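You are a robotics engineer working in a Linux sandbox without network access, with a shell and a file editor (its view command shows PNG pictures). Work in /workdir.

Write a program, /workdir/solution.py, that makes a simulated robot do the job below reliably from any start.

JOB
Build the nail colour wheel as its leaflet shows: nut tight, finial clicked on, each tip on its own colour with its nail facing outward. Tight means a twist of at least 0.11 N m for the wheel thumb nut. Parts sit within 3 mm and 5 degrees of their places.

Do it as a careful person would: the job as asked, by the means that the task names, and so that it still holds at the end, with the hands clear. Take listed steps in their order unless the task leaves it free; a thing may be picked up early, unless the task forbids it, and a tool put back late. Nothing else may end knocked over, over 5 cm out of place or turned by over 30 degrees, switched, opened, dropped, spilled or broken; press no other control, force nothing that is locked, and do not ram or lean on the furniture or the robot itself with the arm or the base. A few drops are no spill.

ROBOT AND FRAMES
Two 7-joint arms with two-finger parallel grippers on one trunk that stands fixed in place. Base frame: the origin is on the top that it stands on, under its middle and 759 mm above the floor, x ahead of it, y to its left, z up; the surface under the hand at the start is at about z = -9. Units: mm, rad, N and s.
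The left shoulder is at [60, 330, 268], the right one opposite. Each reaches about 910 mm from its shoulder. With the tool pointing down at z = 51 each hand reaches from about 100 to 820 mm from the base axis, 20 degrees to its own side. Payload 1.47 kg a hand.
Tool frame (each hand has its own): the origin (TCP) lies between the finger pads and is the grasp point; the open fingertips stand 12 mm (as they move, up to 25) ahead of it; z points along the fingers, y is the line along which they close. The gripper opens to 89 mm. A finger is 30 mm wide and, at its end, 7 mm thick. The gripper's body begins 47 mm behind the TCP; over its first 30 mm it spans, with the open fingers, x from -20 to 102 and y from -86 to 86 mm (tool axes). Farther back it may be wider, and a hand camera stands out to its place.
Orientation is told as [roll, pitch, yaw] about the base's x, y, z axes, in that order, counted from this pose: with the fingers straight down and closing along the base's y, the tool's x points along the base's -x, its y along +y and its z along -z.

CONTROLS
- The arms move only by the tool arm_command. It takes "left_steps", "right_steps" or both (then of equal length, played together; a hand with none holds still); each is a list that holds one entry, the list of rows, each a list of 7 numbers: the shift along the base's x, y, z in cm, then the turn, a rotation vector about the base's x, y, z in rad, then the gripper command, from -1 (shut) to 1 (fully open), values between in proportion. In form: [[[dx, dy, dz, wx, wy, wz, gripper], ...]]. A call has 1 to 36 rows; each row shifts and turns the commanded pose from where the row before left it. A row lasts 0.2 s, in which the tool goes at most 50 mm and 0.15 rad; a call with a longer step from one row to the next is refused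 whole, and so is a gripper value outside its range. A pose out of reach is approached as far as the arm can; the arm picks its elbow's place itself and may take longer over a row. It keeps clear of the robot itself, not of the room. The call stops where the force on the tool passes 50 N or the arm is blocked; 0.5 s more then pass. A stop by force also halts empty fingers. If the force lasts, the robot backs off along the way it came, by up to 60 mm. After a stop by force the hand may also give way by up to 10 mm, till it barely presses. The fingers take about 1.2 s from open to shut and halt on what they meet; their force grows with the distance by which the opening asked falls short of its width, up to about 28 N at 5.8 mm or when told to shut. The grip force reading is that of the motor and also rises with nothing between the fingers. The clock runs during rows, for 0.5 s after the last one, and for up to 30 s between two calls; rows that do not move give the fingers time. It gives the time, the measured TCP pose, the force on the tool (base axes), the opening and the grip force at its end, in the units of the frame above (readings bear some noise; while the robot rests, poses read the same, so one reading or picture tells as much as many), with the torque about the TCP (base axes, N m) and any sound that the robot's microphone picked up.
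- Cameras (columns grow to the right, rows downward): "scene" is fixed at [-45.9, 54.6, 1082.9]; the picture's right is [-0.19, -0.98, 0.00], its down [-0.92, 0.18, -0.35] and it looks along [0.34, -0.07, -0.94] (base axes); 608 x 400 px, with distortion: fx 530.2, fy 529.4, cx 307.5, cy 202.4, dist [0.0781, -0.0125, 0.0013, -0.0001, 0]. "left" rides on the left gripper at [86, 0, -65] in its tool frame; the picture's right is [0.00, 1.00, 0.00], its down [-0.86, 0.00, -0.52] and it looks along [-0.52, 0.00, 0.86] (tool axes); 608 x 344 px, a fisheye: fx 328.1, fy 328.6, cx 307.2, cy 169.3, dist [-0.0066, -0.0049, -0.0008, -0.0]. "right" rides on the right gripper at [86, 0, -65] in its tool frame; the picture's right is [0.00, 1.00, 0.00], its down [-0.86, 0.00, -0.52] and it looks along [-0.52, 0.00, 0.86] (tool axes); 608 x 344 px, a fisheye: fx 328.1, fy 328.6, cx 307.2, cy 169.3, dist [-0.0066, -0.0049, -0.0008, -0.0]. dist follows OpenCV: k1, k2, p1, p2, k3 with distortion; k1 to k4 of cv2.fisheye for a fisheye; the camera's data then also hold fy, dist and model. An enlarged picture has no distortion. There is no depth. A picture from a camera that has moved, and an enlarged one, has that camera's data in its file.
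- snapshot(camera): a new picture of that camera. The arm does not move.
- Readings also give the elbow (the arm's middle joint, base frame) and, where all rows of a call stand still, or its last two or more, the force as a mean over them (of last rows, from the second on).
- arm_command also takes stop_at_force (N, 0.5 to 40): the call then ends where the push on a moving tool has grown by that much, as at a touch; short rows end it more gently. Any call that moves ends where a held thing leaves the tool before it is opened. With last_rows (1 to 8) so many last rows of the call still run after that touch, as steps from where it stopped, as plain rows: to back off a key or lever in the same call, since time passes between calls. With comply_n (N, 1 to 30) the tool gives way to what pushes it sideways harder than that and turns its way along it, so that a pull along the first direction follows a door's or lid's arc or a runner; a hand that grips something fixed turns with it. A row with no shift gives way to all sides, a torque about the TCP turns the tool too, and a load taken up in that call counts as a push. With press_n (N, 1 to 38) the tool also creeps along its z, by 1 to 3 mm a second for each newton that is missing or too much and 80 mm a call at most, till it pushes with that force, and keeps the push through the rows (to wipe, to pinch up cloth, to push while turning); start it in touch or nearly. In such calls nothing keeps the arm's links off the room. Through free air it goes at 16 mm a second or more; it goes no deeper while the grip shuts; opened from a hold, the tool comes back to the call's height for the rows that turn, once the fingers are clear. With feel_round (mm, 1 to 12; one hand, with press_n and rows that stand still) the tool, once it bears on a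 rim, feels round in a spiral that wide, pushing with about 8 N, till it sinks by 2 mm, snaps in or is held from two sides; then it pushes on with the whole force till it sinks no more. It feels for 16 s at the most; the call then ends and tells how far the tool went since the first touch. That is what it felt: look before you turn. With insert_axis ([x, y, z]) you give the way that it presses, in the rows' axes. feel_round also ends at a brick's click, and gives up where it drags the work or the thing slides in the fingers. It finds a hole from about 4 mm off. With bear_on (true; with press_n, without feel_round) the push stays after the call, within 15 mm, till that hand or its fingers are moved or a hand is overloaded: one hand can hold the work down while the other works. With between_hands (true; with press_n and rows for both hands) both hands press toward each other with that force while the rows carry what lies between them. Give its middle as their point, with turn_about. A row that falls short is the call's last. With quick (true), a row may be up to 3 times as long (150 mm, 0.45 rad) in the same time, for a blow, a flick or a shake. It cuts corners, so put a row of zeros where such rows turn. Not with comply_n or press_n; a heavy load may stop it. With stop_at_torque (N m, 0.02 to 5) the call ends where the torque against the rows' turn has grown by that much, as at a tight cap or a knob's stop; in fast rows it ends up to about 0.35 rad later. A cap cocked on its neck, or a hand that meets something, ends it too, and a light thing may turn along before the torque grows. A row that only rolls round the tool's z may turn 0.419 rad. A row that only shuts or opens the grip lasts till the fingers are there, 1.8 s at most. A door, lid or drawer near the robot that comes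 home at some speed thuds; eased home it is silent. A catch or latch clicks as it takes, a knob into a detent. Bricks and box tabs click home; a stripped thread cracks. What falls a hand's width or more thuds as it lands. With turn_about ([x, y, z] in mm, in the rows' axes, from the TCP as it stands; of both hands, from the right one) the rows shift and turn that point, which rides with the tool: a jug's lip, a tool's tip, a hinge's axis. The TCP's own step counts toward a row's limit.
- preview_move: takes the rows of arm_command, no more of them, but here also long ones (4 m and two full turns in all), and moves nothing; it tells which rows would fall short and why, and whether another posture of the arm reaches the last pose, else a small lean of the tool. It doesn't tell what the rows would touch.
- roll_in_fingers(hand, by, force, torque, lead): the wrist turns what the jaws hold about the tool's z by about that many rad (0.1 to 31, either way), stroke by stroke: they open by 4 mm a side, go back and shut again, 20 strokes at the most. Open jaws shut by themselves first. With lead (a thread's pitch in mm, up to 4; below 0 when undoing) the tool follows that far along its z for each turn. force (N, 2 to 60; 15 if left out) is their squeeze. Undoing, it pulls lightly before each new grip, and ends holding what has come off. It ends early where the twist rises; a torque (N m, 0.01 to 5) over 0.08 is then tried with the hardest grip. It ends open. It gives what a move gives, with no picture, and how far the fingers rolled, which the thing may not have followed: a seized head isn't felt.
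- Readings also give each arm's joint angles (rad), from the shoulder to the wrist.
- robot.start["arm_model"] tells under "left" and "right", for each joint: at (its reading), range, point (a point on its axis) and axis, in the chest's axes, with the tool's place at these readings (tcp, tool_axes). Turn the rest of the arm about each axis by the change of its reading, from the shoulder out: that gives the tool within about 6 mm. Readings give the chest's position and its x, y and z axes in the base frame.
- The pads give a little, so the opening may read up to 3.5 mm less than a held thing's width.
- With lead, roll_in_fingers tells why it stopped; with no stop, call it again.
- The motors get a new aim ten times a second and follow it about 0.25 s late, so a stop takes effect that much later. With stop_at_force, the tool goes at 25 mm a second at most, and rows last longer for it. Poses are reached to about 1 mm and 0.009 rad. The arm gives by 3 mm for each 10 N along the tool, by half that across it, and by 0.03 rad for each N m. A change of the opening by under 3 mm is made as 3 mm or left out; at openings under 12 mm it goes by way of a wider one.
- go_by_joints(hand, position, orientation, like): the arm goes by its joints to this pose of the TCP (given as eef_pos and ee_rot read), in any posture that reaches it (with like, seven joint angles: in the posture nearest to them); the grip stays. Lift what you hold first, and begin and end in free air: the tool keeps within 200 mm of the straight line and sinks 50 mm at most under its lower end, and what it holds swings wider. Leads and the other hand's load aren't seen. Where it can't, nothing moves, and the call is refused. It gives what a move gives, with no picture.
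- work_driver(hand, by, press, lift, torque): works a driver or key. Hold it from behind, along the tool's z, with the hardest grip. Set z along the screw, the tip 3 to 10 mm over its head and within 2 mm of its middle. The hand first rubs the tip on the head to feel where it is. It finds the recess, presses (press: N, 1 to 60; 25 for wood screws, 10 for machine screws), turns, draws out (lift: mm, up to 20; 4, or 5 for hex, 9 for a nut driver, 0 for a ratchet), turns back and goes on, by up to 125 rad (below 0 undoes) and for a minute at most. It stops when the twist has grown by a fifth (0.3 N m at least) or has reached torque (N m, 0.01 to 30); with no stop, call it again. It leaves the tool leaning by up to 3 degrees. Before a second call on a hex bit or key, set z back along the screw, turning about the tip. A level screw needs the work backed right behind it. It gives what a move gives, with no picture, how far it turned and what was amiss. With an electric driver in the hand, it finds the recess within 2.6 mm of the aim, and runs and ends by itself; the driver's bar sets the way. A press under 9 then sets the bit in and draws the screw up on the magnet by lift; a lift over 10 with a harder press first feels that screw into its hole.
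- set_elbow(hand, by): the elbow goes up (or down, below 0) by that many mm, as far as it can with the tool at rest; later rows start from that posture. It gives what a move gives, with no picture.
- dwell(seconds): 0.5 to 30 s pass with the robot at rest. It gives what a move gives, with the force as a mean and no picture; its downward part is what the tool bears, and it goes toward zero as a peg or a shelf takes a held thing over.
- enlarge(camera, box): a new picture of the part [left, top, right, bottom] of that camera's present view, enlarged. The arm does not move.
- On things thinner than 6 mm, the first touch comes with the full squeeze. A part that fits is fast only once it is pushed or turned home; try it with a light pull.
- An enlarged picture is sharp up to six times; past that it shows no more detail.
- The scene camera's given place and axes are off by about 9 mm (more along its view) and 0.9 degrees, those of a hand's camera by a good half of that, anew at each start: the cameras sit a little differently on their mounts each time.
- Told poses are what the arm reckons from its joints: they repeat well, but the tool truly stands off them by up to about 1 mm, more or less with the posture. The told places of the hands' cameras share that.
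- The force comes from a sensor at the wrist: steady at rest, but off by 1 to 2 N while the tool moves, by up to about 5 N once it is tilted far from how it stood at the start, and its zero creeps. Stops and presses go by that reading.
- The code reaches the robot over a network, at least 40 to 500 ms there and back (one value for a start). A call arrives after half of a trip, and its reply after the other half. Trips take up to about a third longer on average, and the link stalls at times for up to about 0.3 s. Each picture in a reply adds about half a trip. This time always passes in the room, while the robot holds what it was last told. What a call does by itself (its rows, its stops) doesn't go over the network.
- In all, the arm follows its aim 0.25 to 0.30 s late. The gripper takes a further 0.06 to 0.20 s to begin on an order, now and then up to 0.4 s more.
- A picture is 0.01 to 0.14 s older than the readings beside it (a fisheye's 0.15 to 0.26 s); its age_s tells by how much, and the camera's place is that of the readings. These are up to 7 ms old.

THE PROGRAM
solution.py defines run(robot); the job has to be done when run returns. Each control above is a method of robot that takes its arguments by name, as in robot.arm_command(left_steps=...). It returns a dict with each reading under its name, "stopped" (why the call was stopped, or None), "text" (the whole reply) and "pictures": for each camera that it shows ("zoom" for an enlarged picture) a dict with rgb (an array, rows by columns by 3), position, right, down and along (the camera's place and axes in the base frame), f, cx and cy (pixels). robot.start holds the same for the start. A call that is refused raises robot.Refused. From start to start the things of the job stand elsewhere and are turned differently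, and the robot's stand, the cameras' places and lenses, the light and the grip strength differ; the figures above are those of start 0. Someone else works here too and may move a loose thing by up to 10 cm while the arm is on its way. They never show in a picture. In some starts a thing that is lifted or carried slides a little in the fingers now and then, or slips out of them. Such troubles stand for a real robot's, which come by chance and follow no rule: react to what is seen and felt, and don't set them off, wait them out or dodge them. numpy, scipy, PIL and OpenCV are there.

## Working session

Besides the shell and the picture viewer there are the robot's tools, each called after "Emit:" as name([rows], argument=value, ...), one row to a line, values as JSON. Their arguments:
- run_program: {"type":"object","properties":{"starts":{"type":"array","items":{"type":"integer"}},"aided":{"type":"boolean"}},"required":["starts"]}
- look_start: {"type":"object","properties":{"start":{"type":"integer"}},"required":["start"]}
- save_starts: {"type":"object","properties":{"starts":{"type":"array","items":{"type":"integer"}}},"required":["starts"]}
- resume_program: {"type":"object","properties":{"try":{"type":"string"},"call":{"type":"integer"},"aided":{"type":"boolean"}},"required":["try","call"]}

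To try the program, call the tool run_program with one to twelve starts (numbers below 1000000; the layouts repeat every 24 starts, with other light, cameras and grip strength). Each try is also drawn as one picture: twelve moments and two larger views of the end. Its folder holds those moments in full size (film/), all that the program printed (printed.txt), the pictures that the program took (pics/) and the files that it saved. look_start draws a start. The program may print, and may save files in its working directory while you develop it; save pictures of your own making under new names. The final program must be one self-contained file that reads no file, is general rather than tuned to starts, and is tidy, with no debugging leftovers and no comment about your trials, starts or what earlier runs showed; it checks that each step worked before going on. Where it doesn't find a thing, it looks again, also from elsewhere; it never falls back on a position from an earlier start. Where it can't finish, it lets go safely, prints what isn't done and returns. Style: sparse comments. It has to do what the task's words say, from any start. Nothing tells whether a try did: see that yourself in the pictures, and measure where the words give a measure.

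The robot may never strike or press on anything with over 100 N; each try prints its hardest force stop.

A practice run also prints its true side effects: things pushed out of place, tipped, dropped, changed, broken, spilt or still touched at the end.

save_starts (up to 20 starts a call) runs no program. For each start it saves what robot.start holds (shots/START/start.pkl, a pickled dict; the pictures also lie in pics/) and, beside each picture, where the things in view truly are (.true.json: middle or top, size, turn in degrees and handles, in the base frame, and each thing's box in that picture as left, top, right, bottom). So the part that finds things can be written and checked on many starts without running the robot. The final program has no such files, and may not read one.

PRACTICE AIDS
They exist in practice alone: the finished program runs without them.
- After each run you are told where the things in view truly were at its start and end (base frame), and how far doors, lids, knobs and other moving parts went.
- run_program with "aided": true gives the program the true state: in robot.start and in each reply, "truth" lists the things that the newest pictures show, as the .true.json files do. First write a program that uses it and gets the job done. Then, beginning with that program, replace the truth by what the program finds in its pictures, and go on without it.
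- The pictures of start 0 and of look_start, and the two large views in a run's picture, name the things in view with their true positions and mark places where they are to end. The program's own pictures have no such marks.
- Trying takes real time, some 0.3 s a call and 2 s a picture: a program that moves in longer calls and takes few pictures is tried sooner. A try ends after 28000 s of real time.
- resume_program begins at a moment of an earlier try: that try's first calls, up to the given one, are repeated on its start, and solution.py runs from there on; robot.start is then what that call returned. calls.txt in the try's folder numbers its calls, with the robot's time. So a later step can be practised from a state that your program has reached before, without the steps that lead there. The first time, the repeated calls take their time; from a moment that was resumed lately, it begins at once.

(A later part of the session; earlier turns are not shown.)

```bash
cd /workdir && wc -l dev/src/*.py && cat dev/build.sh dev/ed.py dev/par.sh dev/off.py
```

```text
   93 dev/src/00_geometry.py
  111 dev/src/10_shapes.py
   92 dev/src/11_parts.py
  151 dev/src/20_views.py
  228 dev/src/30_fit.py
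  156 dev/src/40_arm.py
   68 dev/src/50_space.py
  158 dev/src/60_eyes.py
 1057 total
#!/bin/bash
# build.sh [extra files]: concatenates dev/src/*.py (+ extras) into solution.py
cd /workdir; python3 - "$@" <<'P'
import glob,sys
open('solution.py','w').write('\n\n\n'.join(open(f).read().strip('\n') for f in sorted(glob.glob('dev/src/*.py'))+sys.argv[1:])+'\n')
P
python3 -m py_compile solution.py && wc -l solution.py; rm -rf __pycache__
def sub(name,*pairs):
    import glob
    p=glob.glob(f'/workdir/dev/src/{name}*.py')[0] if name[0].isdigit() else name;s=open(p).read()
    for pr in pairs:
        if len(pr)==2: assert s.count(pr[0])==1,(s.count(pr[0]),pr[0]);s=s.replace(*pr)
        else:
            a=s.index(pr[0]);b=s.index(pr[1],a+1) if pr[1] else len(s);s=s[:a]+pr[2]+s[b:]
    open(p,'w').write(s)
#!/bin/bash
# par.sh script starts... : runs on two cores
export OMP_NUM_THREADS=1; s=$1; shift; a=("$@"); n=$(( (${#a[@]}+1)/2 ))
python3 $s ${a[@]:0:n} > /tmp/o1 2>&1 & python3 $s ${a[@]:n} > /tmp/o2 2>&1; wait; cat /tmp/o1 /tmp/o2 | sed 's/np.float[0-9]*//g'
"""offline helpers: exec the sources, load views of a run"""
import glob,json,os,pickle,sys,time
for _f in sorted(glob.glob('/workdir/dev/src/*.py')): exec(compile(open(_f).read(),_f,'exec'))
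if 'SHOULDER' not in globals(): SHOULDER=np.array([60,330,268.])
cv2.setNumThreads(1)
np.set_printoptions(precision=2,suppress=True,linewidth=170)
def pic(f):
    d=json.load(open(f.replace('.png','.json'))); d['rgb']=cv2.imread(f)[:,:,::-1].copy(); return d
def rundir(s,pat='01[56]'): return glob.glob(f'/workdir/runs/{pat}_start{s}')[-1]
def truth(r):
    t=json.load(open(r+'/truth.json')); return max(t,key=lambda L:sum('wheel' in x['name'] or 'shade' in x['name'] for x in L))
def old_survey(s):
    r=rundir(s);C=[Camera(),Camera()]
    V=[View(pic(f),C[i//14]) for i,f in enumerate(sorted(glob.glob(r+'/pics/*zoom.png')))]
    c=f'/tmp/cal{s}.pkl'
    if os.path.exists(c):
        P,E=pickle.load(open(c,'rb'))
        for k,e in zip(C,E): k.error,k.gain=e
    else:
        P=calibrate_on_scene(V,C);pickle.dump((P,[(k.error,k.gain) for k in C]),open(c,'wb'))
    return V,C,P,truth(r)
def tile(ims,n,f='/tmp/m.png'):
    h=max(i.shape[0] for i in ims);w=max(i.shape[1] for i in ims)
    W=np.zeros((h*((len(ims)+n-1)//n),w*n,3),np.uint8)
    for k,i in enumerate(ims): W[k//n*h:k//n*h+i.shape[0],k%n*w:k%n*w+i.shape[1]]=np.clip(i if i.ndim==3 else i[...,None],0,255)
    cv2.imwrite(f,W[:,:,::-1])
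def load_log(s,pat='01[789]'):
    r=rundir(s,pat);C=[Camera(),Camera()];L=[]
    for k,t,W in pickle.load(open(r+'/log.pkl','rb')):
        V=[]
        for rgb,op,told,f,c,h in W:
            v=View.__new__(View);v.rgb=cv2.imdecode(rgb,1);v.open=cv2.imdecode(op,0);v.told=told;v.f=f;v.centre=c;v.camera=C[h];v.slopes=None;V.append(v)
        L.append((k,t,V))
    c=f'/tmp/cal2_{s}.pkl'
    if os.path.exists(c):
        P,E=pickle.load(open(c,'rb'))
        for k,e in zip(C,E): k.error,k.gain=e
    else:
        P=calibrate_on_scene(L[0][2],C);pickle.dump((P,[(k.error,k.gain) for k in C]),open(c,'wb'))
    return L,C,P,truth(r)
def draw(v,shape,pose,size=400,r=None,c=None):
    m=place(pose,shape.middle) if c is None else c;c=v.project(m);h=(r or shape.radius*1.15)/v.pixel_size(m);k=size/2/h
    im=cv2.warpAffine(v.rgb,np.array([[k,0,size/2-c[0]*k],[0,k,size/2-c[1]*k]]),(size,size))
    for p in (v.project(shape.outline(pose,v.eye)[0])-c)*k+size/2: cv2.circle(im,tuple(np.round(p*16).astype(int).tolist()),12,(255,0,0) if 0 else (0,255,255),-1,16,4)
    return im
def true_poses(k,t):
    """candidate poses from a truth entry"""
    S=SHAPES[k];y=np.radians(t['yaw']);tl=np.radians(t['tilt']);c=frame(t['centre']);m=frame(-S.middle)
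    if t['tilt']<4: return [c@turn(Z*(y+{'tip':-np.pi/2,'wheel':-np.pi/10}.get(k,0)))@m]
    return [c@turn(Z*h)@turn(Y*tl)@turn(Z*s)@m for h in around(12) for s in around(4 if k=='tip' else 1)]
def scene(C):
    class R: start=pickle.load(open('/workdir/shots/0/start.pkl','rb'))
    sc=Scene(R)
    for a,c in zip(sc.arms,C):a.camera=c
    return sc
```

```bash
cd /workdir && cat dev/src/00_geometry.py dev/src/10_shapes.py dev/src/11_parts.py dev/src/20_views.py
```

```text
"""Builds the nail colour wheel: collar, wheel, nut and finial on the foot, then the ten tips.

Poses are 4x4 matrices in the base frame (mm, rad). A part's origin is the middle of its underside.
"""
import copy
import itertools
from collections import namedtuple

import cv2
import numpy as np
from scipy import ndimage
from scipy.optimize import linear_sum_assignment
from scipy.spatial import cKDTree
from scipy.spatial.transform import Rotation

X, Y, Z = np.eye(3)


# ---------------------------------------------------------------- geometry

def norm(v):
    return np.linalg.norm(v, axis=-1)


def unit(v):
    return v / np.maximum(norm(v), 1e-9)[..., None]


def dot(a, b):
    return np.einsum('...i,...i->...', a, b)


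def wrap(angle):
    return (angle + np.pi) % (2 * np.pi) - np.pi


def ramp(value, low, high):
    return np.clip((value - low) / (high - low), 0, 1)


def around(count):
    return np.arange(count) * 2 * np.pi / count


def grid(*axes):
    return np.stack(np.meshgrid(*axes, indexing='ij'), -1).reshape(-1, len(axes)).astype(float)


def frame(position=(0, 0, 0), axes=np.eye(3)):
    pose = np.eye(4)
    pose[:3, :3], pose[:3, 3] = axes, position
    return pose


def turn(vector):
    return frame(axes=cv2.Rodrigues(np.asarray(vector, float))[0])


def inverse(pose):
    return frame(-pose[:3, 3] @ pose[:3, :3], pose[:3, :3].T)


def place(pose, points):
    return np.asarray(points) @ pose[:3, :3].T + pose[:3, 3]


def rotation_between(a, b):
    return Rotation.from_matrix(b[:3, :3] @ a[:3, :3].T).as_rotvec()


def tilt_of(pose):
    return np.arccos(np.clip(pose[2, 2], -1, 1))


def bearing(v):
    return np.arctan2(v[1], v[0])


def segment_distance(points, a, b):
    along = np.clip((points - a) @ (b - a) / ((b - a) @ (b - a)), 0, 1)
    return norm(points - a - along[:, None] * (b - a))


def box_corners(box):
    return grid(*np.transpose(box))


class Trouble(Exception):
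    """A step that did not work out."""


class NoWay(Trouble):
    """A move that could not be planned; nothing has moved."""
# ---------------------------------------------------------------- the parts' shapes

DIRECTIONS = 8
WHITE, LACQUER, GOLD, PINK, DARK, GREY = range(DIRECTIONS, DIRECTIONS + 6)


def lathe(profile, sides=36, at=(0, 0, 0)):
    """A stack of rings from (radius, height) pairs."""
    a = around(sides)
    return np.array([np.column_stack([r * np.cos(a), r * np.sin(a), np.full(sides, z)])
                     for r, z in profile]) + at


def slab(half_x, half_y, heights):
    return np.array([[(half_x, half_y, z), (-half_x, half_y, z), (-half_x, -half_y, z), (half_x, -half_y, z)]
                     for z in heights], float)


class Shape:
    """Edges and painted spots of a thing, for matching it against pictures."""

    def __init__(self, step, profile=None):
        self.step = step
        self.profile = None if profile is None else np.array(profile, float)
        self.blade = None
        self.crease = 0.5
        self.edges = np.zeros((0, 4, 3))
        self.spots = np.zeros((0, 2, 3))
        self.paints = np.zeros(0, int)

    def add_edges(self, starts, ends, normals, other_normals):
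        a, b, n, m = (v.reshape(-1, 3) for v in np.broadcast_arrays(starts, ends, normals, other_normals))
        pieces = np.ceil(norm(b - a) / self.step).astype(int)
        k = np.repeat(np.arange(len(a)), pieces)
        share = np.concatenate([(np.arange(count) + 0.5) / max(count, 1) for count in pieces])
        rows = np.stack([a[k] + (b - a)[k] * share[:, None], (b - a)[k] / pieces[k, None], n[k], m[k]], 1)
        self.edges = np.concatenate([self.edges, rows])
        points = self.edges[:, 0]
        self.middle = Z * (points[:, 2].min() + points[:, 2].max()) / 2
        self.radius = norm(points - self.middle).max()
        self.cloud = points[np.unique(np.round(points / (1.5 * self.step)), axis=0, return_index=True)[1]]

    def add_line(self, points, normal=Z):
        points = np.asarray(points, float)
        self.add_edges(points, np.roll(points, -1, 0), normal, normal)

    def add_spots(self, points, normals, paint):
        rows = np.stack(np.broadcast_arrays(np.asarray(points, float), normals), -2).reshape(-1, 2, 3)
        self.spots = np.concatenate([self.spots, rows])
        self.paints = np.concatenate([self.paints, np.full(len(rows), paint)])

    def add_solid(self, rings, paint=None):
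        ahead = np.roll(rings, -1, 1)
        faces = unit(np.cross(ahead[:-1] - rings[1:], ahead[1:] - rings[:-1]))
        cap = np.broadcast_to(Z, rings[:1].shape)
        capped = np.concatenate([-cap, faces, cap])
        self.add_edges(rings, ahead, capped[:-1], capped[1:] * 0.999)
        before = len(self.edges)
        self.add_edges(rings[:-1], rings[1:], np.roll(faces, 1, 1), faces * 0.999)
        if paint:
            self.add_spots(self.edges[before::5, 0], self.edges[before::5, 2], paint)
            for ring, normal in ((rings[0], -Z), (rings[-1], Z)):
                self.add_spots(0.7 * ring[::3] + 0.3 * ring.mean(0), normal, paint)

    def hidden(self, points, eye):
        if self.profile is None:
            return np.zeros(len(points), bool)
        ray = points[:, None] + unit(eye - points)[:, None] * np.geomspace(1, 2 * self.radius, 20)[:, None]
        wall = np.interp(ray[..., 2], self.profile[:, 1], self.profile[:, 0], left=0, right=0)
        hidden = (np.hypot(ray[..., 0], ray[..., 1]) < wall - 0.25).any(1)
        if self.blade is not None:
            half, rim, spine = (np.interp(ray[..., 2], self.blade[:, 0], column) for column in self.blade.T[1:])
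            depth = ray[..., 0] + 0.45 - spine - (rim - spine) * np.minimum((ray[..., 1] / half) ** 2, 1)
            k, j = np.nonzero(depth[:, :-1] * depth[:, 1:] < 0)
            hit = ray[k, j] + (ray[k, j + 1] - ray[k, j]) * (depth[k, j] / (depth[k, j] - depth[k, j + 1]))[:, None]
            hidden[k[abs(hit[:, 1]) < np.interp(hit[:, 2], *self.blade.T[:2], 0, 0) - 0.3]] = True
        return hidden

    def outline(self, pose, eye):
        """Visible edge pieces: their middles, their normals across the sight line, their lengths."""
        eye = place(inverse(pose), eye)
        points, tangents, first, second = self.edges.transpose(1, 0, 2)
        a, b = dot(first, eye - points) > 0, dot(second, eye - points) > 0
        fold = dot(first, second)
        k = np.flatnonzero((a != b) | (a & ((fold < self.crease) | (fold > 0.9999))))
        k = k[~self.hidden(points[k], eye)]
        across = np.cross(tangents[k], unit(eye - points[k]))
        return place(pose, points[k]), unit(across) @ pose[:3, :3].T, norm(across)

    def patches(self, pose, eye):
        """Visible painted spots: their places, their paints, how squarely they are seen."""
        eye = place(inverse(pose), eye)
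        points, normals = self.spots.transpose(1, 0, 2)
        facing = dot(normals, unit(eye - points))
        k = np.flatnonzero(facing > 0.2)
        k = k[~self.hidden(points[k], eye)]
        return place(pose, points[k]), self.paints[k], facing[k]


def turned_shape(profile, paint, bore=0, step=2, sides=36):
    shape = Shape(step, profile)
    shape.add_solid(lathe(profile, sides), paint)
    if bore:
        shape.add_line(lathe([(bore, 0)], 16)[0], -Z)
    return shape


def bored_shape(profile, bore):
    shape = turned_shape(profile, GOLD, bore)
    shape.add_line(lathe([(bore, profile[-1][1])], 16)[0])
    return shape
TIP_BASE = [(9, 0), (9, 17.8), (6.1, 21)]
# Rows of (height, half width, x of the rims, x of the spine).
NAIL = [(21.1, 6.6, 0.5, 2.6), (26, 7.7, 0.8, 3.0), (31, 7.8, 0.8, 3.5), (36, 7.75, 0.8, 3.5),
        (41, 7.0, 0.65, 3.1), (45.5, 5.2, 0.15, 1.7), (49.5, 1.75, -0.5, 0.0)]


def tip_shape():
    """The nail's outer face looks along x."""
    shape = turned_shape(TIP_BASE, WHITE, 3.2)
    shape.blade, shape.crease = np.array(NAIL), -1
    across = np.linspace(-1, 1, 7)
    faces = np.array([np.column_stack([spine + (rim - spine) * across ** 2, across * half, np.full(7, z)])
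                      for z, half, rim, spine in NAIL])
    shape.add_solid(np.concatenate([faces, faces[:, ::-1] - 0.9 * X], 1), LACQUER)
    return shape


def blank_tip_shape():
    """A tip whose turn about its own axis is not known yet."""
    shape = turned_shape(TIP_BASE, WHITE)
    for normal in np.vstack([np.eye(3), -np.eye(3)]):
        shape.add_spots(grid([0], [0], np.linspace(27, 46, 40)), normal, LACQUER)
    shape.middle, shape.radius = 24.75 * Z, 26
    return shape


def wheel_shape():
    shape = Shape(4, [(80, 0), (80, 4.9), (16, 5), (16, 22)])
    shape.add_solid(lathe([(80, 0), (80, PLATE)], 120))
    shape.add_solid(lathe([(16, PLATE), (16, 22)], 30), WHITE)
    shape.add_line(lathe([(4.3, 22)], 16)[0])
    for spin in around(10):
        arcs = [[(r * np.cos(a), r * np.sin(a), PLATE) for a in np.linspace(-1, 1, n) * way * (np.pi / 10 - 1.5 / r)]
                for r, n, way in ((77.8, 11, 1), (36, 6, -1))]
        shape.add_line(place(turn(Z * spin), np.vstack(arcs)))
        shape.add_spots(place(turn(Z * spin), grid([48, 70], [-8, 8], [PLATE])), Z, LACQUER)
        shape.add_solid(place(turn(Z * spin), lathe([(3.1, 0), (3.1, 9.7), (1.5, 11.7)], 12, (PEG_RING, 0, PLATE))))
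    return shape


def board_shape():
    shape = Shape(20)
    shape.add_line(slab(*BOARD[:2], [0])[0])
    shape.add_spots(grid(np.linspace(-360, 360, 13), [-85, 0, 85], [0]), Z, GREY)
    return shape


def leaflet_shape():
    """The card's outline, its frames and its drawings; the origin is the middle of its lower edge."""
    def on_card(points):
        return np.array(points) @ np.array([X, CARD_UP])

    shape, front = Shape(15), np.cross(X, CARD_UP)
    for normal in (front, -front):
        shape.add_line(on_card([(-210, 0), (210, 0), (210, 304), (-210, 304)]), normal)
    for x, low, high in ((201, 5.5, 272), (67, 5.5, 272), (201, 94.5, 184)):
        shape.add_line(on_card([(-x, low), (x, low), (x, high), (-x, high)]), front)
    for x, v, width, height in ((135, 231, 22, 12), (135, 44, 24, 24), (0, 44, 28, 20), (-135, 207, 18, 10)):
        shape.add_spots(on_card([(x + width * np.cos(a), v + height * np.sin(a)) for a in around(6)]), front, LACQUER)
    shape.add_spots(on_card(grid([-190, -78, -55, 55, 80, 190], [30, 160, 215, 245])), front, WHITE)
    shape.cloud = np.vstack([on_card(grid(np.arange(-210, 211, 14), np.arange(0, 305, 12.5))),
                             on_card(grid(np.arange(-210, 211, 5), [2, 8])),
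                             grid([-127, 127], [90, 135, 180], np.arange(0, 240, 30))])
    return shape


PLATE, PEG_RING = 5.0, 64.0
BOARD = np.array([380.0, 100.0, 8.0])
CARD_UP = unit(np.array([0, 0.489, 0.872]))
SHAPES = {
    'foot': turned_shape([(60, 0), (60, 11.2), (56.2, 15), (4, 16), (4, 67), (3, 67.1), (3, 93), (2.1, 94)],
                         DARK, step=4, sides=60),
    'collar': bored_shape([(12, 0), (12, 30)], 4.3),
    'wheel': wheel_shape(),
    'nut': bored_shape([(7.5, 0), (7.5, 4.8), (12.75, 4.9), (12.75, 15)], 3.4),
    'finial': turned_shape([(9, 0), (9, 11.7), (12.6, 19.7), (12.1, 22.4), (8.8, 30.2), (6.5, 32)], PINK, 3.4),
    'tip': tip_shape(),
    'blank tip': blank_tip_shape(),
    'board': board_shape(),
    'leaflet': leaflet_shape(),
}
SMALL = {'collar': GOLD, 'nut': GOLD, 'finial': PINK, 'tip': LACQUER}


class Part:
    def __init__(self, kind, pose, name=None):
        self.kind, self.pose, self.name = kind, pose, name or kind
        self.shape = SHAPES[kind]

    @property
    def middle(self):
        return place(self.pose, self.shape.middle)
# ---------------------------------------------------------------- pictures

class Camera:
    """What has been learnt about a hand camera: its mounting error and its colour cast."""

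    def __init__(self):
        self.error = np.zeros(6)
        self.gain = np.ones(3)

    def correction(self):
        return frame(self.error[:3]) @ turn(self.error[3:])


class View:
    def __init__(self, picture, camera, fingers=()):
        self.rgb = np.asarray(picture['rgb'], np.uint8)
        self.camera = camera
        axes = np.column_stack([picture[name] for name in ('right', 'down', 'along')])
        self.told = frame(picture['position'], axes)
        self.f = float(picture['f'])
        self.centre = np.array([picture['cx'], picture['cy']], float)
        self.open = np.ones(self.rgb.shape[:2], np.uint8)
        self.slopes = None
        for corners in fingers:
            self.cover(corners)

    @property
    def pose(self):
        return self.told @ self.camera.correction()

    @property
    def eye(self):
        return self.pose[:3, 3]

    def project(self, points):
        q = place(inverse(self.pose), points)
        return q[..., :2] / np.maximum(q[..., 2:], 10) * self.f + self.centre

    def rays(self, pixels):
        return unit(np.column_stack([(pixels - self.centre) / self.f, np.ones(len(pixels))]))

    def pixel_size(self, point):
        return place(inverse(self.pose), point)[2] / self.f

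    def cover(self, corners):
        """Leaves out what the hull of these points hides."""
        hull = cv2.convexHull(self.project(corners).astype(np.int32))
        cv2.fillConvexPoly(self.open, hull, 0)

    def shows(self, points):
        return sample(self.open, self.project(points), cv2.INTER_NEAREST) > 0

    def colours(self):
        return self.rgb * self.camera.gain.astype(np.float32)

    def reduced(self, scale, pixels=None):
        """A copy of the picture, or of the part that holds the given pixels, at a coarser scale."""
        size = np.array(self.open.shape[::-1])
        low, high = (0 * size, size) if pixels is None else np.clip([pixels.min(0), pixels.max(0)], 0, size)
        scale = min(scale, 1)
        shape = tuple(np.maximum((high - low) * scale, 4).astype(int))
        warp = np.column_stack([np.eye(2), -low]) * scale
        small = copy.copy(self)
        small.rgb = cv2.warpAffine(cv2.GaussianBlur(self.rgb, (0, 0), 0.4 / scale), warp, shape)
        small.open = cv2.warpAffine(self.open, warp, shape, flags=cv2.INTER_NEAREST)
        small.f, small.centre, small.slopes = self.f * scale, (self.centre - low) * scale, None
        return small


def sample(image, pixels, mode=cv2.INTER_LINEAR):
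    spots = np.asarray(pixels, np.float32)
    if not spots.size:
        return np.zeros(spots.shape[:-1] + image.shape[2:], image.dtype)
    shaped = spots.reshape(-1, *spots.shape[-2:]) if spots.ndim > 1 else spots[None, None]
    return cv2.remap(image, shaped, None, mode).reshape(spots.shape[:-1] + image.shape[2:])


def top_view(views, height, size=3.0):
    """The table as if seen from far above, pieced together from many pictures."""
    x, y = np.arange(-350, 1050, size), np.arange(1200, -1200, -size)
    points = grid(y, x, [height])[:, [1, 0, 2]].reshape(len(y), len(x), 3)
    total, weights = np.zeros(points.shape), np.full(points.shape[:2], 1e-9)
    for view in views:
        colours, pixels = cv2.GaussianBlur(view.colours(), (0, 0), 1.2), view.project(points)
        weight = sample(cv2.blur(view.open * 1.0, (61, 61), borderType=cv2.BORDER_CONSTANT) ** 8 * view.open, pixels)
        total += sample(colours, pixels) * (200 / np.percentile(colours, 90) * weight)[..., None]
        weights += weight
    picture = dict(rgb=np.clip(total / weights[..., None], 0, 255), position=(x[0], y[0], height + 1e5),
                   right=X, down=-Y, along=-Z, f=1e5 / size, cx=0, cy=0)
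    top = View(picture, Camera())
    top.open = cv2.erode((weights > 1e-3).astype(np.uint8), np.ones((5, 5)))
    return top


MOUNT_SPREAD = np.array([4, 4, 6, 0.008, 0.008, 0.008])


def matched_rays(views):
    """Features seen twice, as rows of (view, other view, ray, other ray)."""
    sift = cv2.SIFT_create(1000, contrastThreshold=0.008, sigma=2.0, enable_precise_upscale=True)
    found = []
    for view in views:
        keys, marks = sift.detectAndCompute(cv2.cvtColor(view.rgb, cv2.COLOR_RGB2GRAY), view.open)
        found.append((view.rays(np.reshape([key.pt for key in keys], (-1, 2))), marks))
    rows = []
    for i, j in itertools.combinations(range(len(views)), 2):
        if min(len(found[i][0]), len(found[j][0])) > 10 and 50 < norm(views[i].eye - views[j].eye) < 420:
            pairs = cv2.BFMatcher().knnMatch(found[i][1], found[j][1], k=2)
            good = [a for a, b in pairs if a.distance < 0.7 * b.distance]
            if len(good) >= 12:
                rows += [(i, j, *found[i][0][m.queryIdx], *found[j][0][m.trainIdx]) for m in good]
    return np.reshape(rows, (-1, 8))


def crossings(views, rows):
    """Where each pair of rays comes closest, and the angle by which they miss."""
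    poses = np.array([view.pose for view in views])
    first, second = poses[rows[:, 0].astype(int)], poses[rows[:, 1].astype(int)]
    a = np.einsum('nij,nj->ni', first[:, :3, :3], rows[:, 2:5])
    b = np.einsum('nij,nj->ni', second[:, :3, :3], rows[:, 5:8])
    base, across = second[:, :3, 3] - first[:, :3, 3], np.cross(a, b)
    depth = dot(np.cross(base, b), across) / np.maximum(dot(across, across), 1e-9)
    return first[:, :3, 3] + a * depth[:, None], dot(base, unit(across)) / np.maximum(depth, 1)


def calibrate_on_scene(views, cameras):
    """Corrects the cameras so that their pictures agree; returns the scene points found."""
    for camera in cameras:
        pixels = np.vstack([v.rgb[::8, ::8].reshape(-1, 3) for v in views if v.camera is camera])
        pixels = pixels[(pixels.min(1) > 110) & (pixels.max(1) < 245)]
        camera.gain = 1 / np.median(pixels / pixels.mean(1, keepdims=True), axis=0)
    rows = matched_rays(views)
    points, miss = crossings(views, rows)
    off_robot = np.hypot(points[:, 0] - SHOULDER[0], abs(points[:, 1]) - SHOULDER[1]) > 90
    rows = rows[(abs(miss) < 0.04) & (points[:, 2] > -60) & (points[:, 2] < 290) & off_robot]
    prior = np.tile(MOUNT_SPREAD, len(cameras)) ** -2.0
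    for scale in np.geomspace(0.02, 0.001, 14):
        miss = crossings(views, rows)[1]
        slopes = []
        for camera, k in itertools.product(cameras, range(6)):
            camera.error[k] += 1e-4
            slopes.append((crossings(views, rows)[1] - miss) / 1e-4)
            camera.error[k] -= 1e-4
        weighted = np.array(slopes) / (scale ** 2 + miss ** 2) / 10
        errors = np.concatenate([camera.error for camera in cameras])
        errors -= np.linalg.solve(weighted @ np.transpose(slopes) + np.diag(prior),
                                  weighted @ miss + prior * errors)
        for camera, error in zip(cameras, errors.reshape(-1, 6)):
            camera.error = error
    points, miss = crossings(views, rows)
    return points[abs(miss) < 0.002]
```

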